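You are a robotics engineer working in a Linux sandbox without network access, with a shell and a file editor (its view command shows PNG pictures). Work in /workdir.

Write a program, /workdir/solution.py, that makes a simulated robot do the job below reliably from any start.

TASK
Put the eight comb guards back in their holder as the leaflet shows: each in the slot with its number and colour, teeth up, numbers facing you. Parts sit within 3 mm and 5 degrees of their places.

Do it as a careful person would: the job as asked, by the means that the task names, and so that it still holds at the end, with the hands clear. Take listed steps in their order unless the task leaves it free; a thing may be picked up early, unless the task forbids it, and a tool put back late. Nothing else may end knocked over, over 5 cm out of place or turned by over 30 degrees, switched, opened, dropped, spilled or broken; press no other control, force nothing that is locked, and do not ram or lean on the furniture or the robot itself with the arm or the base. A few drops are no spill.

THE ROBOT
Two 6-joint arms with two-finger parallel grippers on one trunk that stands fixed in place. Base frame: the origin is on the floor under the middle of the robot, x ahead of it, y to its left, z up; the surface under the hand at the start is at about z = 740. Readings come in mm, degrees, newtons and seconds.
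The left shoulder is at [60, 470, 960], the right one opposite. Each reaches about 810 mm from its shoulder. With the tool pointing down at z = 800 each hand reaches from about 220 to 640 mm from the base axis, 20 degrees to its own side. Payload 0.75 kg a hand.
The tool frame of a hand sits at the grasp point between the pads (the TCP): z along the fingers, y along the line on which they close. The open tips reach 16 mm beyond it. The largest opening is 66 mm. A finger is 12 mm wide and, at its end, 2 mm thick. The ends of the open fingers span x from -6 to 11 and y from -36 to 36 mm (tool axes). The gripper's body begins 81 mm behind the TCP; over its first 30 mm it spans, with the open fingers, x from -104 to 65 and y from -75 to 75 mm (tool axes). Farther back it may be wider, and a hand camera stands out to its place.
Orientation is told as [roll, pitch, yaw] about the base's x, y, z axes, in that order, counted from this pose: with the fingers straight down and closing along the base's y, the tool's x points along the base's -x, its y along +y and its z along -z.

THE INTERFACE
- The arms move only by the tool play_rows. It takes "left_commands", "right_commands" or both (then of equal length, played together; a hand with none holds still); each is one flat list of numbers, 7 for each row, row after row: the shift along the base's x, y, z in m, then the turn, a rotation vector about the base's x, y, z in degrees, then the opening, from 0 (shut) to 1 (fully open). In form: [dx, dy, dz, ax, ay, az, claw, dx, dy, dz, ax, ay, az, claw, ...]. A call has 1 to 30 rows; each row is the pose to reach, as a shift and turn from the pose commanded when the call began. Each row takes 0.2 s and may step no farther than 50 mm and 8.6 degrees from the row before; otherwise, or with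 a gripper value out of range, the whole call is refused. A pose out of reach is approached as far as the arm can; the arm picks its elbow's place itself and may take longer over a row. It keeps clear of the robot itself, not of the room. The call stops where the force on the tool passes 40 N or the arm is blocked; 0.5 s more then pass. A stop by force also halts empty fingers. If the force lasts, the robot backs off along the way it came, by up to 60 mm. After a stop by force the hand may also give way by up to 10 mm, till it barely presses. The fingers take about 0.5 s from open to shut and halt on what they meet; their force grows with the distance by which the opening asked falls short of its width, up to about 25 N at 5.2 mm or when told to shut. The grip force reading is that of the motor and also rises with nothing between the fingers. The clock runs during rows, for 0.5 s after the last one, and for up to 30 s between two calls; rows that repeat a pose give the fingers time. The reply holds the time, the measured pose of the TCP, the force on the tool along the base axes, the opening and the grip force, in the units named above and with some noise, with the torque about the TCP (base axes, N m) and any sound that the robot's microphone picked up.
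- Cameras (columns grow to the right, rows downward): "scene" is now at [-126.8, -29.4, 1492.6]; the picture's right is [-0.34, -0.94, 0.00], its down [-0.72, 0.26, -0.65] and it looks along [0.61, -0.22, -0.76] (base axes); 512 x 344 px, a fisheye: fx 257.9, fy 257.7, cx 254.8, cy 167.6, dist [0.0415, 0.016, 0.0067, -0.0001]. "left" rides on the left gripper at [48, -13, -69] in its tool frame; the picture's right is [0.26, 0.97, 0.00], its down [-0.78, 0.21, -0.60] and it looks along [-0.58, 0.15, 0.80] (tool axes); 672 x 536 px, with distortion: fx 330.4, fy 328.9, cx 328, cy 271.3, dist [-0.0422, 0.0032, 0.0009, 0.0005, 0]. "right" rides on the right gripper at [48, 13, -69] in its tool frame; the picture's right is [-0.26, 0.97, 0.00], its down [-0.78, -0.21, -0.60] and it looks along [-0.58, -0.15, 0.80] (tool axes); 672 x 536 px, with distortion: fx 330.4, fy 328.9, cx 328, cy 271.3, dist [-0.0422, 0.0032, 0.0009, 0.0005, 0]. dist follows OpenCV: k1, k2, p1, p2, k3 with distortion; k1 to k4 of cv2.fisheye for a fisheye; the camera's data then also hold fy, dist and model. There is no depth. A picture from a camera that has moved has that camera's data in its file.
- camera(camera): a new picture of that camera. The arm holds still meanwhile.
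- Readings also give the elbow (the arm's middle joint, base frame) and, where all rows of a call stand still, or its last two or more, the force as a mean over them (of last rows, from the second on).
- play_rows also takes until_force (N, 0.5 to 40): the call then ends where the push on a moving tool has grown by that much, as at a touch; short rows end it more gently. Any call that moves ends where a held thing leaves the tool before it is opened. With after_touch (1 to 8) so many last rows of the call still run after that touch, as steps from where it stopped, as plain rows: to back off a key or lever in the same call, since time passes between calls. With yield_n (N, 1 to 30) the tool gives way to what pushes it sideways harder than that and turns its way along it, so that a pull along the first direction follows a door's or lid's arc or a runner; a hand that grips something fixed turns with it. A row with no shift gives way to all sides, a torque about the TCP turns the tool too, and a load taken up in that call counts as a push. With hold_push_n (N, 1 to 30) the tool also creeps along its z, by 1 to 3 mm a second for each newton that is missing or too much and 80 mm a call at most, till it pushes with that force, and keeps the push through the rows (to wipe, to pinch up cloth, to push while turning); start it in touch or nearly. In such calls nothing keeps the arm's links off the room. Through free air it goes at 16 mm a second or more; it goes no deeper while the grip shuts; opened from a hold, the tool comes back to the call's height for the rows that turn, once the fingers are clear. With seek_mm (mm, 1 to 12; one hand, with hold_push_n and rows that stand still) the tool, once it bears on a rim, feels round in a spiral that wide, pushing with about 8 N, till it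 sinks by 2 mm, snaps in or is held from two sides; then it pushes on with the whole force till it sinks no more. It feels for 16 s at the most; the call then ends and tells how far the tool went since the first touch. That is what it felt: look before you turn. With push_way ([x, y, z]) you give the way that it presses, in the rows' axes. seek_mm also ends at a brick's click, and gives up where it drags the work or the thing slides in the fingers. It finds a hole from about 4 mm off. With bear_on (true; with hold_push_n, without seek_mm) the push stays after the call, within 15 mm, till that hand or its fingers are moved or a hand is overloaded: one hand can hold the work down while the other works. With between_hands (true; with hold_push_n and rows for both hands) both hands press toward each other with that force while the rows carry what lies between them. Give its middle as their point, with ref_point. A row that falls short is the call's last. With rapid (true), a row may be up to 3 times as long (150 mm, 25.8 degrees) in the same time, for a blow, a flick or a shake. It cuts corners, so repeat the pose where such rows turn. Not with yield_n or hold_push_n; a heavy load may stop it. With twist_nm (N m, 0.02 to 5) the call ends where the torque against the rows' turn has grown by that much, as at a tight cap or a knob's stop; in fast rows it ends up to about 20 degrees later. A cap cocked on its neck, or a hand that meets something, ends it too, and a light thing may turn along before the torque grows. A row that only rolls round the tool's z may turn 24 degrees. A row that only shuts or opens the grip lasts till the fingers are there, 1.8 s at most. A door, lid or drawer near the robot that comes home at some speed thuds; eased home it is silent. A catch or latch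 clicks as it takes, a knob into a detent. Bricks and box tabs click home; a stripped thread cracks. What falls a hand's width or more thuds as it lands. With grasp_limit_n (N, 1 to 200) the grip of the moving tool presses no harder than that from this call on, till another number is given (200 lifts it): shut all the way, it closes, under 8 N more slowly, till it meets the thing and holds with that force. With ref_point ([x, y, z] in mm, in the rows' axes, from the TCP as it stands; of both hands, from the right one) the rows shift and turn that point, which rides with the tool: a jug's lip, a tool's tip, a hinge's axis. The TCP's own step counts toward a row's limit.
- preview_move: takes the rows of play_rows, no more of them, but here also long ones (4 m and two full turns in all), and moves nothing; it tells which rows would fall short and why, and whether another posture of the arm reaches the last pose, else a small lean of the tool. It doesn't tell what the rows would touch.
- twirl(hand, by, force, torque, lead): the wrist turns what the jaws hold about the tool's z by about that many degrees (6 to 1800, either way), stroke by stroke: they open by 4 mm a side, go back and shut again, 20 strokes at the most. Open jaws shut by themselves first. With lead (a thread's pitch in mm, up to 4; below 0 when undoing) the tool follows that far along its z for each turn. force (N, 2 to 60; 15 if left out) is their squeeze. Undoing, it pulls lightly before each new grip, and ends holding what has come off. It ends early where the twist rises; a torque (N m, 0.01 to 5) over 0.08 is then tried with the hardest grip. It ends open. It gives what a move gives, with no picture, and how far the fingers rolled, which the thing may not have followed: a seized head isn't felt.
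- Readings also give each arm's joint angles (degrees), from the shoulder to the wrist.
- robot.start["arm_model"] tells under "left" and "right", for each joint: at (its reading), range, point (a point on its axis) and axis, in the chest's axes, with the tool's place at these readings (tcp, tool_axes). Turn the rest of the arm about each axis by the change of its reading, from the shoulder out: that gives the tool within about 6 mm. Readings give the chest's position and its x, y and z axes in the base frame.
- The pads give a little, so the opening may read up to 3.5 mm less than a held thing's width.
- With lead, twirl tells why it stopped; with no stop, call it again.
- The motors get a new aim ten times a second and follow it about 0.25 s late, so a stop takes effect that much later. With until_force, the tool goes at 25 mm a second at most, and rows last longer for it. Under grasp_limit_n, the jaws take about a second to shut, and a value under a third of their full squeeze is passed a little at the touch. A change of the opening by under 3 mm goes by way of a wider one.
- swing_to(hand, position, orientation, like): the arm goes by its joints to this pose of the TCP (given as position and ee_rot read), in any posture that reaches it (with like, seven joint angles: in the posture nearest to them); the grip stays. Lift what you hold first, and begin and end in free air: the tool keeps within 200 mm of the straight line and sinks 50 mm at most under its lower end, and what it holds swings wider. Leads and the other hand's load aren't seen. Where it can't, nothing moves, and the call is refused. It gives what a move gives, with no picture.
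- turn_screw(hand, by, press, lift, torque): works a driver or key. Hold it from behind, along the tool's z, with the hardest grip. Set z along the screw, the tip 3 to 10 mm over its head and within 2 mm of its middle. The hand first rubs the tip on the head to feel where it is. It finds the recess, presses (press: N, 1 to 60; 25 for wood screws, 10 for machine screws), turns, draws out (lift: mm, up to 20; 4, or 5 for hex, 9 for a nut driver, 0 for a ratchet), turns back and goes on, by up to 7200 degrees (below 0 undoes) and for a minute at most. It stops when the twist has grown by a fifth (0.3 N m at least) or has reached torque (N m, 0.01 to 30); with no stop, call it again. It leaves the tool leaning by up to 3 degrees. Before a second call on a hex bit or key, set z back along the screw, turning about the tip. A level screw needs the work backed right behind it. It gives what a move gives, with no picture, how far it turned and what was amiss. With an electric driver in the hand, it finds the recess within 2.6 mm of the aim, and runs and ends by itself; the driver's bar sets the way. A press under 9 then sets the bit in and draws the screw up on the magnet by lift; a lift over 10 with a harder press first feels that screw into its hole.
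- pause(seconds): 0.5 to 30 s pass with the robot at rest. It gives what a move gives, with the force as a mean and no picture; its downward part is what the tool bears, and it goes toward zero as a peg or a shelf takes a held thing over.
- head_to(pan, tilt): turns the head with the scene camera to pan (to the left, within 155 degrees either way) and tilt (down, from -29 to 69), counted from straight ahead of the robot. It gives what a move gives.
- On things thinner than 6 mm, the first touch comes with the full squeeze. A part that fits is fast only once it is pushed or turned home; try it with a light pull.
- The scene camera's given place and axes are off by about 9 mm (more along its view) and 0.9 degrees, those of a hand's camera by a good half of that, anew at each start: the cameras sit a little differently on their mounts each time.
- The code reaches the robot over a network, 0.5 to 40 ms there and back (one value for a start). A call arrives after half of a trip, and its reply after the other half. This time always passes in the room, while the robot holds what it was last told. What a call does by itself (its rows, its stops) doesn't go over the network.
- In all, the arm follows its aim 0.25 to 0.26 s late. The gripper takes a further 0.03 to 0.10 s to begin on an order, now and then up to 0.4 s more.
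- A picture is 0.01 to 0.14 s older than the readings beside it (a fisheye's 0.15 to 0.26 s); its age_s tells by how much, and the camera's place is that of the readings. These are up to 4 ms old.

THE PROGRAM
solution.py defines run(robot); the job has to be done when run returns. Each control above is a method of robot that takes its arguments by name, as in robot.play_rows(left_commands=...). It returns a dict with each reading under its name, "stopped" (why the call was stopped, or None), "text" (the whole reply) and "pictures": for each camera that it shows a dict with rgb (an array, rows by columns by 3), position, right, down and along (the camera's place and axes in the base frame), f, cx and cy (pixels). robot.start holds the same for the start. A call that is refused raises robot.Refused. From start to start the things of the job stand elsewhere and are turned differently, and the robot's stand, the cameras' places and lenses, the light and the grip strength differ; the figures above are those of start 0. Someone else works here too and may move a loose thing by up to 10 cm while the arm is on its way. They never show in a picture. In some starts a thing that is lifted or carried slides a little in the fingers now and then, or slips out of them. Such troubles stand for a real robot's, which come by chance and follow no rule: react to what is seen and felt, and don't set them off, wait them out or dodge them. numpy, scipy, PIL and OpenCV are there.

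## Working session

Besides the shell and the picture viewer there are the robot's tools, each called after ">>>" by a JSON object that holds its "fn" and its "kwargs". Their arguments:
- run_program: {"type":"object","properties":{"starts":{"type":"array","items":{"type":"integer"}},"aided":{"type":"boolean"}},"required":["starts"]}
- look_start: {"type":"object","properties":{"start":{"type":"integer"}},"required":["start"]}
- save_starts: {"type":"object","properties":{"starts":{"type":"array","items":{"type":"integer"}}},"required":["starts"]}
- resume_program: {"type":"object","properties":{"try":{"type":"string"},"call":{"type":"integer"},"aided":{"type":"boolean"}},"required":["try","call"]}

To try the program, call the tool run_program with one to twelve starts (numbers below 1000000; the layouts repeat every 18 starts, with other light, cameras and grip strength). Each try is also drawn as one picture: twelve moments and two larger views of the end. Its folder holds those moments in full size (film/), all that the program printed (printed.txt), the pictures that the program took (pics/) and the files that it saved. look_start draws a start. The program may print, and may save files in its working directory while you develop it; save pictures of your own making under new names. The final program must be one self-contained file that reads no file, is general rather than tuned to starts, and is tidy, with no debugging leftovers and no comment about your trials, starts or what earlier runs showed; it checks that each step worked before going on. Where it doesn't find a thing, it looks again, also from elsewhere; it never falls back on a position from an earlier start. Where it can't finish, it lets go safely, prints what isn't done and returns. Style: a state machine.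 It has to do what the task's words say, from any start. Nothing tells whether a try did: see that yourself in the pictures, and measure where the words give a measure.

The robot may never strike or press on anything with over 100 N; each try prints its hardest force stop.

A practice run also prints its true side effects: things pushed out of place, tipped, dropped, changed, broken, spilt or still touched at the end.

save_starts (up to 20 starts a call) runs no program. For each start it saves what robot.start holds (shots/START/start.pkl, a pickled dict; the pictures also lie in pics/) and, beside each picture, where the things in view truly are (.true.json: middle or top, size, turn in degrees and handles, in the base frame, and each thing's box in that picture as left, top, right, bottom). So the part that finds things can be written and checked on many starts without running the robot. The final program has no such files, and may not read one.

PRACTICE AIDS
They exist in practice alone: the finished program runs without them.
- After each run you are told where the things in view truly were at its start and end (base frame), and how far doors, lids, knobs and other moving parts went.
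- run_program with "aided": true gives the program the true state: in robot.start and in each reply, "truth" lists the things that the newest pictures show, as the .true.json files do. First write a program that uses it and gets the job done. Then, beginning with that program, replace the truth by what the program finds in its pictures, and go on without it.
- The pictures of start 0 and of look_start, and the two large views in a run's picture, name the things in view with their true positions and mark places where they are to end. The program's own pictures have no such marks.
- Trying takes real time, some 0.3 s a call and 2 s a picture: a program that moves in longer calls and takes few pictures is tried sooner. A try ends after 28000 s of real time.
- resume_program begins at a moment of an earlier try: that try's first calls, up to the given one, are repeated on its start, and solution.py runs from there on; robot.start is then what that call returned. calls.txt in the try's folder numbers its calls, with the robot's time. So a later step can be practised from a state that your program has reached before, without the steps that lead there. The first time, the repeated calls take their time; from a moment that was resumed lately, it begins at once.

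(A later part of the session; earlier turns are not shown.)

View /workdir/tmp/t0.png

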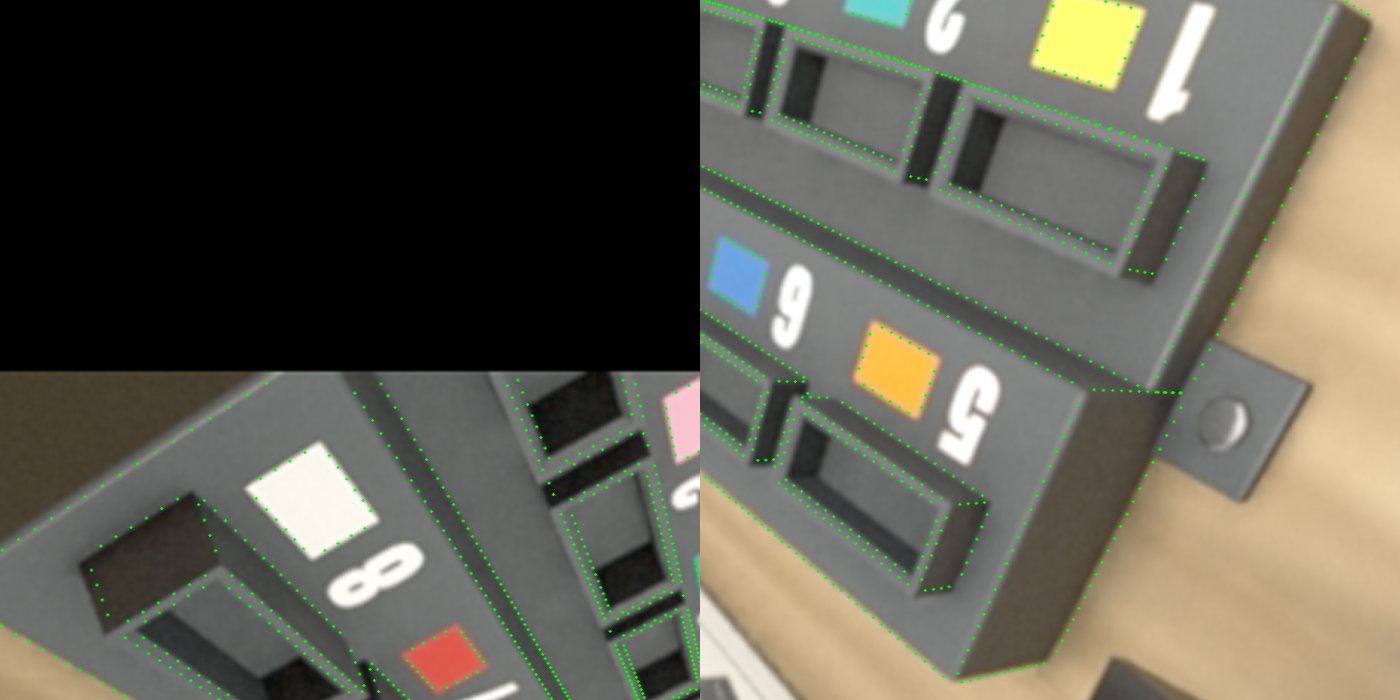

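```bash
cd /workdir; wc -l src/*.py; cat src/a_geometry.py src/b_shapes.py
```

```text
  188 src/a_geometry.py
  176 src/b_shapes.py
  254 src/c_vision.py
  203 src/d_finding.py
  116 src/e_arm.py
  140 src/f_room.py
  231 src/g_plan.py
  539 src/h_job.py
 1847 total
"""Put the eight comb guards into their holder.

Lengths are in mm and angles in degrees; a pose is a 4 x 4 matrix.
"""
from dataclasses import dataclass, field, replace
from functools import cached_property, lru_cache

import cv2
import numpy as np
from scipy.optimize import least_squares
from scipy.spatial import ConvexHull
from scipy.spatial.distance import cdist
from scipy.spatial.transform import Rotation

TABLE = 740.0
SIDES = {"left": 1, "right": -1}
X, Y, Z = np.eye(3)


# ---------------------------------------------------------------- poses

def turn(vector):
    """Rotation matrices from rotation vectors."""
    vector = np.asarray(vector, float)
    matrices = Rotation.from_rotvec(vector.reshape(-1, 3), degrees=True).as_matrix()
    return matrices.reshape(vector.shape[:-1] + (3, 3))


def about(axis, angle):
    cross, angle = np.cross(np.eye(3), axis), np.radians(angle)[..., None, None]
    return np.eye(3) + np.sin(angle) * cross + (1 - np.cos(angle)) * (cross @ cross)


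def turn_of(matrix):
    """Rotation vectors from rotation matrices or poses."""
    vectors = Rotation.from_matrix(matrix[..., :3, :3].reshape(-1, 3, 3)).as_rotvec(degrees=True)
    return vectors.reshape(matrix.shape[:-2] + (3,))


def pose(axes=np.eye(3), place=(0, 0, 0)):
    result = np.zeros(np.broadcast_shapes(np.shape(axes)[:-2], np.shape(place)[:-1]) + (4, 4))
    result[..., :3, :3], result[..., :3, 3], result[..., 3, 3] = axes, place, 1
    return result


def shift(place):
    return pose(place=place)


def inverse(frame):
    return np.linalg.inv(frame)


def carry(frame, points):
    """The points, given in the frame, in the coordinates that the frame is given in."""
    return points @ np.swapaxes(frame[..., :3, :3], -1, -2) + frame[..., None, :3, 3]


def nudge(step):
    """A small pose from a rotation vector and a shift."""
    return pose(turn(step[..., :3]), step[..., 3:])


def gap(start, end):
    """The rotation vector and shift from start to end, in the axes of start."""
    between = inverse(start) @ end
    return np.concatenate([turn_of(between), between[..., :3, 3]], -1)


def on_table(x, y, yaw):
    return pose(about(Z, yaw), np.stack(np.broadcast_arrays(x, y, TABLE), -1))


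def length(vectors):
    return np.linalg.norm(vectors, axis=-1)


def unit(vectors):
    return vectors / (length(vectors)[..., None] + 1e-12)


def angle_between(first, second):
    return np.degrees(np.arccos(np.clip((unit(first) * unit(second)).sum(-1), -1, 1)))


def straight(start, end, step=10.0, degrees=3.0):
    """Poses along the straight way from start (left out) to end."""
    rotation = turn_of(end[:3, :3] @ start[:3, :3].T)
    way = end[:3, 3] - start[:3, 3]
    count = int(max(length(way) / step, length(rotation) / degrees)) + 1
    parts = np.arange(1, count + 1)[:, None] / count
    return pose(turn(parts * rotation) @ start[:3, :3], start[:3, 3] + parts * way)


# ---------------------------------------------------------------- kinematics

ELBOW, FOREARM, HAND = np.array([59.55, 0, 300]), 300.0, 199.7
DOWN = np.diag([-1.0, 1.0, -1.0])
LOWEST = np.array([-100, -60, 24, -168, 14, -168])
HIGHEST = np.array([140, 69.5, 170, 168, 122, 168])
STOPS = np.array([(-173, -102, 19, -173, 3, -173), (173, 69.7, 176, 173, 125, 173)])


def shoulder(side):
    return np.array([60.0, 470.0 * side, 960.0])


def chain(side, joints):
    """Points on the six joint axes, the axes, and the pose of the tool."""
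    q = np.moveaxis(np.asarray(joints, float), -1, 0)
    base = about(Z, -side * q[0])
    upper = base @ about(Y, q[1])
    fore = upper @ about(Y, q[2])
    rolled = fore @ about(Z, -side * q[3])
    hand = rolled @ about(Y, q[4])
    elbow = shoulder(side) + upper @ ELBOW
    wrist = elbow + FOREARM * fore[..., 2]
    start = np.broadcast_to(shoulder(side), elbow.shape)
    points = np.stack([start, start, elbow, wrist, wrist, wrist], -2)
    axes = np.stack([-side * base[..., 2], base[..., 1], base[..., 1],
                     -side * fore[..., 2], rolled[..., 1], -side * hand[..., 2]], -2)
    return points, axes, pose(hand @ about(Z, -side * q[5]), wrist + HAND * hand[..., 2])


def tool_at(side, joints):
    return chain(side, joints)[2]


def joints_for(side, tool):
    """Joint angles for poses of the tool; the elbow is straight for those out of reach."""
    wrist = tool[..., :3, 3] - HAND * tool[..., :3, 2] - shoulder(side)
    upper, offset = length(ELBOW), np.arctan2(ELBOW[0], ELBOW[2])
    bend = np.arccos(np.clip((length(wrist) ** 2 - upper ** 2 - FOREARM ** 2) / (2 * upper * FOREARM), -1, 1))
    heading = np.arctan2(wrist[..., 1], wrist[..., 0])
    lean = (np.arctan2(length(wrist[..., :2]), wrist[..., 2])
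            - np.arctan2(FOREARM * np.sin(bend), upper + FOREARM * np.cos(bend)))
    fore = about(Z, np.degrees(heading)) @ about(Y, np.degrees(lean + bend))
    rest = np.swapaxes(fore, -1, -2) @ tool[..., :3, :3]
    return np.degrees(np.stack([-side * heading, lean - offset, bend + offset,
                                -side * np.arctan2(rest[..., 1, 2], rest[..., 0, 2]),
                                np.arccos(np.clip(rest[..., 2, 2], -1, 1)),
                                -side * np.arctan2(rest[..., 2, 1], -rest[..., 2, 0])], -1))


def leeway(joints):
    """How far the joints are from the ends of their working ranges."""
    return np.minimum(joints - LOWEST, HIGHEST - joints).min(-1)


def levers(side, joints):
    """Lever arms of gravity (m) about each joint, for weights at the elbow, the wrist and the hand."""
    points, axes, tool = chain(side, joints)
    weights = points[..., 2, :], points[..., 3, :], points[..., 3, :] + 100 * tool[..., :3, 2]
    return [(np.cross(weight[..., None, :] - points, -Z) * axes).sum(-1) / 1000 for weight in weights]


# What the readings can be off by: six joint zeros, then turn and shift of the arm's base and of its hand.
FAULT_DOUBT = np.array([1.0, 0.6, 0.6, 2.5, 2.5, 2.5, 0.5, 0.6, 0.1, 5, 4, 6, 0.15, 0.15, 0.15, 0.7, 0.7, 1.0])


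def true_tool(side, joints, faults):
    base = shift(shoulder(side)) @ nudge(faults[6:12]) @ shift(-shoulder(side))
    return base @ tool_at(side, joints + faults[:6]) @ nudge(faults[12:])


def solve_faults(holder, sightings):
    """The holder's pose, each side's faults and the worst miss of each sighting.

    A sighting is a side, its joint readings and the holder's pose in the tool frame.
    """
    sides, joints, views = map(np.array, zip(*sightings))
    doubt = np.r_[3, 40, 40, FAULT_DOUBT, FAULT_DOUBT]

    def unpack(x):
        return holder @ pose(about(Z, x[0]), (x[1], x[2], 0)), dict(zip(SIDES.values(), x[3:].reshape(2, -1)))

    def misses(x):
        place, faults = unpack(x)
        tools = np.zeros_like(views)
        for side in set(sides):
            tools[sides == side] = true_tool(side, joints[sides == side], faults[side])
        return gap(place, tools @ views) / np.repeat([0.15, 0.6], 3)

    x = np.zeros(len(doubt))
    for loss in ("linear", "soft_l1"):
        x = least_squares(lambda x: np.r_[misses(x).ravel(), x / doubt], x, loss=loss, f_scale=2, ftol=1e-4).x
    return *unpack(x), np.abs(misses(x)).max(1)


# ---------------------------------------------------------------- shapes
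# Guards and holder have x toward the back, y to the left and z up, from the middle of the underside.

NAMES = ["yellow", "teal", "pink", "green", "orange", "blue", "red", "white"]
WHITE = NAMES.index("white")
# Each colour as seen against the table's: the middle and spread of its hue, and its least strength.
COLOURS = [(-90, 19, 0.45), (166, 27, 0.35), (52, 31, 0.35), (-138, 27, 0.35),
           (-49, 21, 0.45), (112, 23, 1.1), (-3, 23, 0.45), (120, 16, 0.35)]
LEAFLET_ORDER = [4, 5, 6, 7, 0, 1, 2, 3]
FOOT = np.array([7.0, 22.0, 26.0])
MIDDLE = np.array([0, 0, 26.0])
RIM = 12.0
LEAFLET = np.array([135.0, 210.0, 265.0])


class Solid:
    """A convex body."""

    def __init__(self, corners):
        self.corners = np.array(corners, float)
        self.planes = np.unique(ConvexHull(self.corners).equations.round(4), axis=0)

    def distance(self, points):
        """How far the points are outside at least; below zero inside."""
        return (points @ self.planes[:, :3].T + self.planes[:, 3]).max(-1)

    def hides(self, eye, points, grow):
        room = grow - self.planes[:, 3] - self.planes[:, :3] @ eye
        rate = (points - eye) @ self.planes[:, :3].T
        part = room / np.where(np.abs(rate) < 1e-9, 1e-9, rate)
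        return np.where(rate < 0, part, 0).max(1, initial=0) < np.where(rate >= 0, part, 1).min(1, initial=1)


def block(xs, ys, zs):
    return Solid([(x, y, z) for x in xs for y in ys for z in zs])


class Shape:
    """Convex bodies, and points along their edges with the edge's direction and its two faces."""

    def __init__(self, spacing):
        self.spacing = spacing
        self.solids = []
        self.edges = np.zeros((0, 4, 3))
        self.weights = np.zeros(0)

    def add_edge(self, start, end, normal, other_normal, weight=1.0):
        count = max(1, int(length(end - start) / self.spacing))
        rows = [[point, unit(end - start), normal, other_normal] for point in np.linspace(start, end, count + 2)[1:-1]]
        self.edges = np.concatenate([self.edges, rows])
        self.weights = np.r_[self.weights, np.full(count, weight)]

    def add_prism(self, outline, right, left, weight=1.0, buried=()):
        """A body with this outline in x and z; the sides listed as buried show no edges."""
        outline = np.insert(np.array(outline, float), 1, 0, axis=1)
        following = np.roll(outline, -1, 0)
        normals = unit(np.cross(following - outline, Y))
        normals *= np.sign(((outline - outline.mean(0)) * normals).sum(1))[:, None]
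        self.solids.append(Solid(np.r_[outline + right * Y, outline + left * Y]))
        for i, (start, end) in enumerate(zip(outline, following)):
            if i not in buried:
                self.add_edge(start + right * Y, end + right * Y, normals[i], -Y, weight)
                self.add_edge(start + left * Y, end + left * Y, normals[i], Y, weight)
                if (i - 1) % len(outline) not in buried:
                    self.add_edge(start + right * Y, start + left * Y, normals[i], normals[i - 1], weight)

    def add_box(self, xs, ys, zs, weight=1.0):
        self.add_prism([(xs[0], zs[0]), (xs[1], zs[0]), (xs[1], zs[1]), (xs[0], zs[1])], *ys, weight)

    def add_rectangle(self, middle, half, weight=1.0):
        corners = middle + np.array([(-1, -1, 0), (1, -1, 0), (1, 1, 0), (-1, 1, 0)]) * (*half, 0)
        for start, end in zip(corners, np.roll(corners, -1, 0)):
            self.add_edge(start, end, Z, Z, weight)

    def seen_from(self, eye):
        """The indices of the edge points that the shape itself doesn't hide."""
        seen = np.flatnonzero(((self.edges[:, 2:] * (eye - self.edges[:, :1])).sum(2) > 0).any(1))
        for solid in self.solids:
            seen = seen[~solid.hides(eye, self.edges[seen, 0], -0.08)]
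        return seen


def height_of(number):
    return 52.0 + 2 * number


@lru_cache(None)
def guard_shape(number):
    top, back = height_of(number), 0.3 + 3.16 * number
    shape = Shape(2.0)
    shape.add_box((-7.03, 7.03), (-21.93, 21.93), (0.8, FOOT[2]), 2.0)
    shape.add_prism([(-6.6, FOOT[2]), (-6.6, 35.5), (-4.1, 35.5), (-4.1, FOOT[2])], -21.65, 21.65, buried=[3])
    tooth = [(-6, FOOT[2]), (-6, top - 6), (back - 1.9, top), (back, top - 4.2), (5.9 if number else 2.5, FOOT[2])]
    for y in np.linspace(-21.55, 19.28, 8):
        shape.add_prism(tooth, y, y + 2.27, buried=[4])
    return shape


@lru_cache(None)
def guard_hull(number):
    return Solid(np.concatenate([solid.corners for solid in guard_shape(number).solids]))


@lru_cache(None)
def guard_solids(number):
    """The foot and the teeth of a guard."""
    foot, *teeth = guard_shape(number).solids
    return [block((-FOOT[0], FOOT[0]), (-FOOT[1], FOOT[1]), (0, FOOT[2])),
            Solid(np.concatenate([tooth.corners for tooth in teeth]))]


@lru_cache(None)
def rests(number):
    """The ways a guard can rest, upright first, each with its middle over the origin."""
    corners = guard_hull(number).corners
    lean = np.degrees(np.arctan2(corners[:, 0].max() - FOOT[0], height_of(number) - 4.2))
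    turns = [pose(axes) for axes in (np.eye(3), about(Y, -90), about(Y, 90 - lean), about(X, 90), about(X, -90))]
    return [shift(-carry(way, MIDDLE[None])[0] * (1, 1, 0) - carry(way, guard_solids(number)[0].corners)[:, 2].min() * Z) @ way
            for way in turns]


def slot(number):
    """Where this guard stands in the holder."""
    x, z = (-28.3, 13.0) if number < 4 else (36.2, 34.0)
    return shift((x, 90 - 60 * (number % 4), z))


@lru_cache(None)
def holder_shape():
    shape = Shape(3.0)
    shape.add_box((-64, 0), (-124.4, 124.4), (-0.5, 13))
    shape.add_box((0, 65), (-124.4, 124.4), (-0.5, 34))
    for number in range(8):
        x, y, z = slot(number)[:3, 3]
        shape.add_rectangle(np.array([x - 21.9, y - 10.4, z + 0.1]), (6.3, 10.4), 2.0)
        shape.add_box((x - 9.6, x + 9.6), (y - 25.5, y + 25.5), (z, z + RIM))
        shape.add_rectangle(np.array([x, y, z + RIM]), (7.8, 23.6))
    return shape


@lru_cache(None)
def leaflet_shape():
    """The leaflet's face, from the middle of its lower edge."""
    shape = Shape(8.0)
    shape.add_prism([(0, 0), (LEAFLET[0], LEAFLET[2]), (LEAFLET[0], 0)], -LEAFLET[1], LEAFLET[1], buried=[1, 2])
    for z in (0, 1):
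        shape.add_edge(LEAFLET * (z, -1, z), LEAFLET * (z, 1, z), unit(Z - X), unit(Z - X))
    return shape


HOLDER_SOLIDS = [block((-64, 0), (-124.5, 124.5), (0, 13)), block((-38, -18), (-116, 116), (0, 13 + RIM)),
                 block((0, 65), (-124.5, 124.5), (0, 34)), block((26, 46), (-116, 116), (0, 34 + RIM)),
                 block((-12, 12), (-148, 148), (0, 8))]
LEAFLET_SOLID = Solid([(x, y, z) for y in (-215, 215) for x, z in ((-10, 0), (LEAFLET[0] - 12, 272), (200, 0))])
TABLE_SOLID = block((-500, 2000), (-1500, 1500), (-300, 0))
# The robot's platform and the posts of its arms, with the room that the robot leaves around them.
ROBOT_SOLIDS = [block((-500, 188), (-1500, 1500), (0, 98)), block((-500, 205), (-1500, 1500), (0, 22)),
                block((0, 150), (385, 555), (0, 230)), block((0, 150), (-555, -385), (0, 230))]
GUARD_LAYER = block((-500, 2000), (-1500, 1500), (0, 68)), shift(TABLE * Z)
LABEL = block((-33, -12), (-26, 26), (0, 2))


def finger_edges(opening):
    """The finger edges that a hand's camera sees against the background, from end to end."""
    ends = np.array([[(9, 0, 16.66), (0, -0.17, 16.33)],
                     [(-2.85, 0.2, 13), (-16.57, 4.06, -25)],
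                     [(9.13, 4.05, 12), (15.63, 17.91, -20)]]) + opening / 2 * Y
    return np.stack([ends, ends * (1, -1, 1)])


def nominal_mount(side):
    """A hand camera's pose in the tool frame, as built."""
    axes = [[0.256 * side, -0.7757, -0.5769], [0.9667, 0.2054 * side, 0.1528 * side], [0, -0.5968, 0.8024]]
    return pose(Rotation.from_matrix(axes).as_matrix(), (48, -12.7 * side, -68.5))
```

```bash
cd /workdir; cat src/c_vision.py src/d_finding.py
```

```text
# ---------------------------------------------------------------- pictures

def ramp(values, zero, one):
    return np.clip((values - zero) / (one - zero), 0, 1)


def sample(image, pixels):
    """The image at any array of pixel positions."""
    flat = np.asarray(pixels, np.float32).reshape(-1, 2)
    rows = np.resize(flat, (len(flat) // 1024 + 1, 1024, 2)) if len(flat) else np.zeros((1, 1, 2), np.float32)
    values = cv2.remap(image, rows, None, cv2.INTER_LINEAR, borderMode=cv2.BORDER_REPLICATE)
    return values.reshape(-1, *image.shape[2:])[:len(flat)].reshape(np.shape(pixels)[:-1] + image.shape[2:])


def fill(mask, pixels, value=1):
    """Fill the convex outline of these pixel positions."""
    outline = cv2.convexHull(np.round(np.clip(pixels, -3000, 3000) * 8).astype(np.int32))
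    cv2.fillConvexPoly(mask, outline, value, cv2.LINE_8, 3)


def doubled(directions):
    """Unit vectors at twice the angle, so that opposite directions are alike."""
    return np.c_[directions[:, 0] ** 2 - directions[:, 1] ** 2, 2 * directions.prod(1)]


class Picture:
    """A picture in linear light, with its lens and the best known pose of its camera."""

    def __init__(self, data, camera=None):
        self.light = cv2.GaussianBlur((np.asarray(data["rgb"], np.float32) / 255) ** 2.2, (0, 0), 0.5)
        self.size = np.array(self.light.shape[1::-1])
        self.focal = np.array([data["f"], data["fy"]])
        self.centre = np.array([data["cx"], data["cy"]])
        self.distortion = np.array(data["dist"], float)
        self.fisheye = data["model"] == "fisheye"
        axes = Rotation.from_matrix(np.c_[data["right"], data["down"], data["along"]]).as_matrix()
        self.camera = pose(axes, data["position"]) if camera is None else camera
        self.clear = np.ones(self.light.shape[:2], np.float32)
        self.wood = None

    def project(self, points):
        """Pixel positions of points in the room."""
        local = (points - self.camera[:3, 3]) @ self.camera[:3, :3]
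        flat = local[..., :2] / np.maximum(local[..., 2:], 1e-3)
        square, k = (flat ** 2).sum(-1, keepdims=True), self.distortion
        if self.fisheye:
            radius = np.sqrt(square) + 1e-9
            angle = np.arctan(radius)
            flat = flat / radius * angle * np.polyval([*k[::-1], 1], angle ** 2)
        else:
            square = np.minimum(square, 4)
            skew = 2 * flat * (np.clip(flat, -2, 2) @ k[[3, 2]])[..., None] + square * k[[3, 2]]
            flat = flat * np.polyval([k[4], k[1], k[0], 1], square) + skew
        return flat * self.focal + self.centre

    def rays(self, pixels):
        matrix = np.vstack([np.c_[np.diag(self.focal), self.centre], Z])
        undo = cv2.fisheye.undistortPoints if self.fisheye else cv2.undistortPoints
        flat = undo(np.asarray(pixels, float).reshape(-1, 1, 2), matrix, self.distortion).reshape(-1, 2)
        return unit(np.c_[flat, np.ones(len(flat))]) @ self.camera[:3, :3].T

    def place_of(self, pixels, height):
        """The points at this height that the pixels show."""
        rays = self.rays(pixels)
        return self.camera[:3, 3] + rays * (height - self.camera[2, 3]) / np.minimum(rays[:, 2:], -1e-3)

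    def shows(self, pixels, border=2):
        inside = ((pixels > border) & (pixels < self.size - 1 - border)).all(-1)
        return inside & (sample(self.clear, pixels) > 0.9)

    def outline(self, solid, place):
        """Where the picture shows this solid, as ones among zeros."""
        corners, mask = carry(place, solid.corners), np.zeros_like(self.clear)
        points = (corners + np.linspace(0, 1, 12)[:, None, None, None] * (corners[:, None] - corners)).reshape(-1, 3)
        points = points[angle_between(points - self.camera[:3, 3], self.camera[:3, 2]) < 62]
        if len(points):
            fill(mask, self.project(points))
        return mask

    def blank_fingers(self, tool, opening):
        for tip, rear, outer in finger_edges(opening):
            along = np.linspace(-0.12, 2.3, 30)[:, None]
            points = np.r_[tip, rear[0] + along * (rear[1] - rear[0]), outer[0] + along * (outer[1] - outer[0])]
            fill(self.clear, self.project(carry(tool, points)), 0)
        self.clear = cv2.erode(self.clear, np.ones((5, 5), np.uint8))

    def normals(self, points, directions):
        """Pixel positions of edge points, and the directions across the edges."""
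        pixels = self.project(points)
        along = unit(self.project(points + 0.05 * directions) - pixels)
        return pixels, along[:, ::-1] * (-1, 1)

    @cached_property
    def grain(self):
        """The direction of the edge at each pixel as a doubled angle, fading out where there is none."""
        shade = 255 * cv2.GaussianBlur(self.light + 0.004, (0, 0), 0.7) ** 0.45
        dx, dy = (cv2.Sobel(shade, -1, *order, scale=1 / 8) for order in ((1, 0), (0, 1)))
        field = np.stack([(dx * dx - dy * dy).sum(2), 2 * (dx * dy).sum(2)], -1)
        return field * (self.clear / ((dx * dx + dy * dy).sum(2) + 40))[..., None]

    @cached_property
    def tint(self):
        """Each pixel's hue, how far its colour is from the table's, and how much brighter it is in blue."""
        relative = self.light / self.wood
        red, green, blue = np.moveaxis(np.log(relative + 0.01), -1, 0)
        return np.degrees(np.arctan2(blue - green, red - green)), np.hypot(red - green, blue - green), relative[..., 2]

    def colour(self, number):
        """One where the picture has this guard's colour, zero where it hasn't."""
        hue, strength, brightness = self.tint
        middle, spread, weakest = COLOURS[number]
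        match = ramp(np.abs((hue - middle + 180) % 360 - 180), spread + 5, spread - 5) * ramp(strength, weakest, weakest + 0.25)
        if number == WHITE:
            near_edge = cv2.dilate(np.uint8(length(self.grain) > 0.6), np.ones((7, 7), np.uint8))
            match *= ramp(strength, 1.25, 1.05) * ramp(brightness, 1.2, 2.4) * near_edge
        return (match * self.clear).astype(np.float32)

    def find_edges(self, pixels, across, reach):
        """For each pixel, the offset to the likeliest edge within reach, and that edge's contrast."""
        steps = np.arange(-reach - 2.5, reach + 2.51, 0.5)
        lines = pixels[:, None] + steps[:, None] * across[:, None]
        aside = across[:, None, ::-1] * (1.5, -1.5)
        profile = sum(sample(self.light, lines + k * aside) for k in (-1, 0, 1)) / 3
        slope = length(profile[:, 3:] - profile[:, :-3])
        level = (profile[:, :-7] + profile[:, 7:]).mean(2) / 2
        steps = steps[2:-5] + 0.75
        before, here, after = slope[:, 1:-3], slope[:, 2:-2], slope[:, 3:-1]
        contrast = 116 * here / (level + 0.004) ** 0.55 * ((here >= before) & (here > after))
        best = np.arange(len(pixels)), (contrast * np.exp(-0.5 * (steps / (0.6 * reach)) ** 2)).argmax(1)
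        fine = 0.25 * (before - after)[best] / np.minimum((before - 2 * here + after)[best], -1e-9)
        offsets = steps[best[1]] + np.clip(fine, -0.5, 0.5)
        return offsets, contrast[best] * self.shows(pixels + offsets[:, None] * across)


# ---------------------------------------------------------------- fitting shapes

@dataclass
class Fit:
    """A shape's pose, how many of its edge points are in view, and the share of them that the picture bears out."""
    pose: np.ndarray
    seen: float
    share: float


def visible_edges(picture, shape, place, blockers, everywhere=False):
    """Edge points, their directions (both in the shape's frame) and weights; blockers are (solid, pose)."""
    eye = picture.camera[:3, 3]
    seen = shape.seen_from(carry(inverse(place), eye[None])[0])
    points = carry(place, shape.edges[seen, 0])
    keep = (points - eye) @ picture.camera[:3, 2] > 0.45 * length(points - eye)
    keep &= everywhere | picture.shows(picture.project(points))
    for solid, frame in blockers:
        local = carry(inverse(frame), np.r_[[eye], points])
        keep &= ~solid.hides(local[0], local[1:], 0.8)
    return shape.edges[seen[keep], 0], shape.edges[seen[keep], 1], shape.weights[seen[keep]]


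def slide_shape(picture, shape, place, reach, blockers=(), colour=None):
    """Slide the shape over the picture by up to reach pixels; gives the best score and its pose.

    colour is a map that is one where the picture has the shape's colour and zero elsewhere.
    """
    points, directions, weights = visible_edges(picture, shape, place, blockers, everywhere=True)
    pixels, across = picture.normals(carry(place, points), directions @ place[:3, :3].T)
    inside = (np.abs(pixels - picture.size / 2) < picture.size / 2 + reach).all(1)
    if inside.sum() < 12:
        return -np.inf, place
    pixels, across, weights = pixels[inside], across[inside], weights[inside]
    band = 2 + int(np.ptp(pixels, axis=0).mean() / 16)
    corner = np.floor(pixels.min(0)).astype(int) - band - 1
    width, height = np.ceil(pixels.max(0)).astype(int) + band + 2 - corner
    stencil = np.zeros((height, width, 3), np.float32)
    columns, rows = np.round(pixels - corner).astype(int).T
    np.add.at(stencil[..., :2], (rows, columns), doubled(across) * (weights / weights.sum())[:, None])
    if colour is None:
        colour = np.zeros_like(picture.clear)
    else:
        outline = np.zeros((height, width), np.float32)
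        for solid in shape.solids:
            fill(outline, picture.project(carry(place, solid.corners)) - corner)
        ring = cv2.dilate(outline, np.ones((2 * band + 1, 2 * band + 1), np.uint8)) - outline
        stencil[..., 2] = outline / max(outline.sum(), 1) - 0.7 * ring / max(ring.sum(), 1)
    cut, size = np.c_[np.eye(2), reach - corner], (int(width + 2 * reach), int(height + 2 * reach))
    window = np.dstack([cv2.warpAffine(layer, cut, size) for layer in (picture.grain, colour)])
    _, score, _, best = cv2.minMaxLoc(cv2.matchTemplate(window, stencil, cv2.TM_CCORR))
    old, new = picture.rays(pixels.mean(0) + [(0, 0), np.subtract(best, reach)])
    eye = picture.camera[:3, 3]
    return score, shift(eye) @ pose(about(unit(np.cross(old, new)), angle_between(old, new))) @ shift(-eye) @ place


def fit_shape(picture, shape, place, reaches, doubt, blockers=(), level=False):
    """Pull the shape onto the picture's edges.

    doubt is how many degrees and mm the given place may be off; a level shape turns only about the vertical.
    """
    prior, first = np.diag(1 / np.repeat(doubt, 3) ** 2.0), place
    prior[:3, :3] += level * 30 * (np.eye(3) - np.outer(place[2, :3], place[2, :3]))
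    for reach in reaches:
        points, directions, weights = visible_edges(picture, shape, place, blockers)
        if len(points) < 12:
            return Fit(first, 0, 0)
        pixels, across = picture.normals(carry(place, points), directions @ place[:3, :3].T)
        offsets, contrast = picture.find_edges(pixels, across, reach)
        found = pixels + offsets[:, None] * across
        trust = weights * np.clip((contrast - 3) / 15, 0, 1)
        for _ in range(3):
            room = carry(place, points)
            pixels = picture.project(room)
            misses = ((found - pixels) * across).sum(1)
            slopes = ((picture.project(room + 0.01 * place.T[:3, None, :3]) - pixels) * across).sum(2).T * 100
            slopes = np.c_[np.radians(np.cross(points, slopes)), slopes]
            pull = trust / (1 + (misses / (0.2 * reach)) ** 2) / (0.5 * reach) ** 2
            step = np.linalg.solve(slopes.T @ (slopes * pull[:, None]) + prior,
                                   slopes.T @ (pull * misses) - prior @ gap(first, place))
            place = place @ nudge(step)
    # A point is met by an edge that runs its way; points that fall together in the picture count as one.
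    met = trust * np.exp(-2 * misses ** 2) * ramp((unit(sample(picture.grain, found)) * doubled(across)).sum(1), 0.6, 0.9)
    alone = 1 / np.exp(-cdist(pixels, pixels, "sqeuclidean") / 4.5).sum(1)
    return Fit(place, weights @ alone, met @ alone / (weights @ alone))


def calibrate_mount(side, shots):
    """A hand camera's true pose in the tool frame, from (picture, opening) pairs that show the fingers."""
    doubt = np.array([0.6, 0.6, 0.6, 5, 5, 7])
    parts = [np.linspace(0.1, 0.9, 8), np.linspace(0, 1, 25), np.linspace(0, 1, 25)] * 2
    models = []
    for _, opening in shots:
        lines = finger_edges(opening).reshape(6, 2, 3)
        models.append((np.concatenate([a + np.outer(part, b - a) for (a, b), part in zip(lines, parts)]),
                       np.concatenate([np.tile(unit(b - a), (len(part), 1)) for (a, b), part in zip(lines, parts)])))

    def mount(step):
        for picture, _ in shots:
            picture.camera = inverse(nudge(step) @ inverse(nominal_mount(side)))
        return shots[0][0].camera

    def misses(step):
        mount(step)
        return np.concatenate([((found - picture.project(points)) * across).sum(1) for picture, points, found, across, _ in edges])

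    step = np.zeros(6)
    for reach in (40, 25, 15, 8, 4, 2):
        mount(step)
        edges = []
        for (picture, _), (points, directions) in zip(shots, models):
            pixels, across = picture.normals(points, directions)
            offsets, contrast = picture.find_edges(pixels, across, reach)
            edges.append((picture, points, pixels + offsets[:, None] * across, across, np.clip((contrast - 8) / 20, 0, 1)))
        trust = np.concatenate([edge[4] for edge in edges])
        step = least_squares(lambda x: np.r_[misses(x) * trust, x / doubt * reach / 2], step,
                             loss="cauchy", f_scale=reach / 4).x
    return mount(step), np.mean((np.abs(misses(step)) < 0.7) & (trust > 0))


# ---------------------------------------------------------------- finding things

def table_colours(picture):
    """Colours of the table top in this picture."""
    grid = np.stack(np.meshgrid(np.arange(220, 660, 15), np.arange(-520, 520, 15), [TABLE]), -1).reshape(-1, 3)
    ahead = angle_between(grid - picture.camera[:3, 3], picture.camera[:3, 2]) < 60
    pixels = picture.project(grid[ahead])
    colours = sample(picture.light, pixels[picture.shows(pixels)])
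    return colours[colours[:, 0] > 1.5 * colours[:, 2]]


def lay_flat(picture, place, height):
    """The pose on the table that looks most like this one, judged at this height over its underside."""
    x, y, _ = picture.place_of(picture.project(carry(place, height * Z[None])), TABLE + height)[0]
    return on_table(x, y, np.degrees(np.arctan2(place[1, 0], place[0, 0])))


def find_fixture(picture, shape, colour, height):
    """The pose of the holder or the leaflet in the scene picture, and the score of the match."""
    tries = [slide_shape(picture, shape, on_table(x, y, 0), 22, colour=colour)
             for x in range(400, 800, 110) for y in range(-330, 331, 110)]
    for yaws in (np.arange(-30, 31, 5), np.arange(-3, 4)):
        score, place = max(tries, key=lambda found: found[0])
        place = lay_flat(picture, place, height)
        tries = [slide_shape(picture, shape, place @ pose(about(Z, yaw)), 6, colour=colour) for yaw in yaws]
    score, place = max(tries, key=lambda found: found[0])
    return lay_flat(picture, place, height), score


def dark(picture):
    return ramp(picture.light[..., 0] / picture.wood[0], 0.4, 0.2) * picture.clear


def paper(picture):
    red, _, blue = np.moveaxis(picture.light / picture.wood, -1, 0)
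    return ramp(blue, 1.3, 1.7) * ramp(red, 0.4, 0.6) * picture.clear


def find_fixtures(picture):
    return find_fixture(picture, holder_shape(), dark(picture), 25), find_fixture(picture, leaflet_shape(), paper(picture), 0)


def sight_holder(picture, expected):
    """The holder in a hand's picture, where it may be some centimetres and degrees from the expected pose."""
    shape, colour, ray = holder_shape(), dark(picture), unit(expected[:3, 3] - picture.camera[:3, 3])
    tries = [slide_shape(picture, shape, shift(farther * ray) @ expected @ pose(about(Z, yaw)), 110, colour=colour)
             for farther in (-40, -20, 0, 20, 40) for yaw in (-5, 0, 5)]
    fits = []
    for _, place in sorted(tries, key=lambda found: -found[0])[:3]:
        place = fit_shape(picture, shape, place, (24, 16, 10, 6), (6, 30)).pose
        place = slide_shape(picture, shape, place, 15, colour=colour)[1]
        fits.append(fit_shape(picture, shape, place, (8, 6, 4, 3, 2, 2), (4, 15)))
        if fits[-1].share > 0.65:
            break
    return max(fits, key=lambda fit: fit.share)


def sight_leaflet(picture, expected):
    """The leaflet's pose as a hand's picture shows it, or the expected one if the picture doesn't tell."""
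    shape = leaflet_shape()
    place = slide_shape(picture, shape, expected, 35, colour=paper(picture))[1]
    fits = [fit_shape(picture, shape, start, (20, 12, 8, 5, 3, 3), (2, 12), level=True)
            for start in (expected, shift((place - expected)[:3, 3] * (1, 1, 0)) @ expected)]
    best = max(fits, key=lambda fit: fit.share)
    return best.pose if best.share > 0.5 and best.seen > 25 else expected


def has_changed(before, after, solid, place):
    """Whether two pictures from one place differ where this solid is."""
    change = np.abs(cv2.blur(np.log((after.light + 0.01) / (before.light + 0.01)), (3, 3))).max(2)
    outline = after.outline(solid, place)
    return ((change > 0.3) * outline).sum() > 0.2 * outline.sum()


def middle_of(guard):
    return carry(guard, MIDDLE[None])[..., 0, :]


def free_width(picture, holder):
    """The y at which the bare table top ends to the right of the holder and to its left."""
    _, strength, brightness = picture.tint
    bare = ((strength < 0.27) & (brightness > 0.25)).astype(np.float32)
    ends = []
    for side in (-1, 1):
        ys = holder[1, 3] + side * np.arange(300, 900, 10)
        grid = np.stack(np.meshgrid(np.arange(300, 701, 10), ys, [TABLE]), -1)[:, :, 0]
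        taken = sample(bare, picture.project(grid)).mean(1) < 0.8
        closed = np.flatnonzero(np.convolve(np.r_[taken, np.ones(12)], np.ones(12), "valid") == 12)
        ends.append(ys[min(closed[0], len(ys) - 1)] - 40 * side)
    return tuple(ends)


def patches(picture, number, room):
    """Points over the table that have this guard's colour, the largest patch first."""
    colour, height = picture.colour(number), 30
    for other in range(8):
        colour *= 1 - picture.outline(LABEL, room.slot(other))
    if number == WHITE:
        colour *= 1 - picture.outline(LEAFLET_SOLID, room.leaflet)
        height = 50
    gaps = np.ones((3, 3) if picture.fisheye else (9, 9), np.uint8)
    _, _, stats, centres = cv2.connectedComponentsWithStats(cv2.morphologyEx(np.uint8(colour > 0.4), cv2.MORPH_CLOSE, gaps))
    found = []
    for pixels, centre in zip(stats[1:, cv2.CC_STAT_AREA], centres[1:]):
        point = picture.place_of(centre, TABLE + height)[0]
        area = pixels * (length(point - picture.camera[:3, 3]) / picture.focal[0]) ** 2
        if pixels > 6 and 100 < area < 6000 and room.has_room_at(point):
            found.append((area, point))
    return [point for _, point in sorted(found, key=lambda patch: -patch[0])]


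def at_height(picture, place, height):
    """The same guard moved toward the camera or away from it till its middle is at this height."""
    middle = middle_of(place)
    return shift(picture.place_of(picture.project(middle), height)[0] - middle) @ place


def turned(place, axis, angles, centre=None):
    """A guard turned about an axis of the room, through its middle unless a centre is given."""
    centre = middle_of(place) if centre is None else centre
    return shift(centre) @ pose(about(axis, angles)) @ shift(-centre) @ place


def unlike(first, second):
    """How many degrees and mm two poses of a guard are apart."""
    return length(gap(first, second)[:3]), length(middle_of(first) - middle_of(second))


def settled(number, place):
    """The pose of rest on the table that this one stands for, or this one if it is far from any."""
    for rest in rests(number):
        upright = (place @ inverse(rest))[:3, :3]
        resting = on_table(*middle_of(place)[:2], np.degrees(np.arctan2(upright[1, 0], upright[0, 0]))) @ rest
        if max(unlike(place, resting)) < 8:
            return resting
    return place


class Spotter:
    """Finds the pose of one guard in one picture, behind the blockers."""

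    def __init__(self, picture, number, blockers):
        self.picture, self.number, self.blockers = picture, number, blockers
        self.shape, self.eye = guard_shape(number), picture.camera[:3, 3]
        self.colour = picture.colour(number) * (0.4 if number == WHITE else 1)

    def pixels(self, place, mm):
        return int(mm * self.picture.focal[0] / length(middle_of(place) - self.eye)) + 2

    def slide(self, places, mm, count):
        """The best of these poses, each slid across the view by up to so many mm."""
        tries = []
        for place in places:
            score, moved = slide_shape(self.picture, self.shape, place, self.pixels(place, mm), self.blockers, self.colour)
            tries.append((score, shift(middle_of(moved) - middle_of(place)) @ place))
        return [place for _, place in sorted(tries, key=lambda found: -found[0])[:count]]

    def fit(self, places, level):
        """Fits from these poses, the best first."""
        fits = [fit_shape(self.picture, self.shape, place, (self.pixels(place, 2), self.pixels(place, 1.2), 3, 2, 2),
                          (4, 4), self.blockers, level) for place in places]
        return sorted(fits, key=lambda fit: -fit.share)

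    def deeper(self, place, depths):
        return shift(np.outer(depths, unit(middle_of(place) - self.eye))) @ place

    def track(self, expected, axis, angles, level=False, enough=0.55):
        """The guard near where it is expected, where it may have turned about this axis by these angles."""
        best = self.fit([expected] + self.slide([expected], 10, 1), level)[0]
        if best.share < enough:
            places = [place for one in turned(expected, axis, np.array(angles)) for place in self.deeper(one, (-12, -6, 0, 6, 12))]
            best = max([best] + self.fit(self.slide(places, 22, 5), level), key=lambda fit: fit.share)
        return best

    def search(self, point, ways):
        """Fits of the guard near this point, resting on the table in one of these ways."""
        def lower(places):
            return [at_height(self.picture, place, TABLE + middle_of(rest)[2]) for place in places]

        fits = []
        for rest in ways:
            places = lower(turned(shift(point - middle_of(rest)) @ rest, Z, np.arange(0, 360, 10)))
            for place in lower(self.slide(places, 28, 6)):
                fits += self.fit(lower(self.slide(turned(place, Z, np.array([-4, 0, 4])), 6, 1)), level=True)
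        return sorted(fits, key=lambda fit: -fit.share)

    def search_anyhow(self, point):
        """Fits of the guard near this point, however it lies or leans."""
        chance = np.random.default_rng(0)
        places = pose(Rotation.from_quat(chance.normal(size=(1200, 4))).as_matrix(), point) @ shift(-MIDDLE)
        places = self.slide([at_height(self.picture, place, TABLE + chance.uniform(12, 62)) for place in places], 22, 14)
        for spread in (9, 5, 3):
            places = [self.slide([place] + [turned(one, unit(chance.normal(size=3)), spread * chance.normal(1.2, 0.6))
                                            for one in self.deeper(place, chance.normal(0, spread, 16))], 6, 1)[0]
                      for place in places]
        return self.fit(places, level=False)

    def has_its_colour(self, place):
        """Whether the guard's own colour is the main one within its outline; white may look like the table."""
        outline = self.picture.outline(guard_hull(self.number), place) * self.picture.clear
        amounts = [(self.picture.colour(other) * outline).sum() / (outline.sum() + 1) for other in range(WHITE)]
        return max(amounts) < 0.15 if self.number == WHITE else amounts[self.number] > max(0.6 * max(amounts), 0.015)
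```

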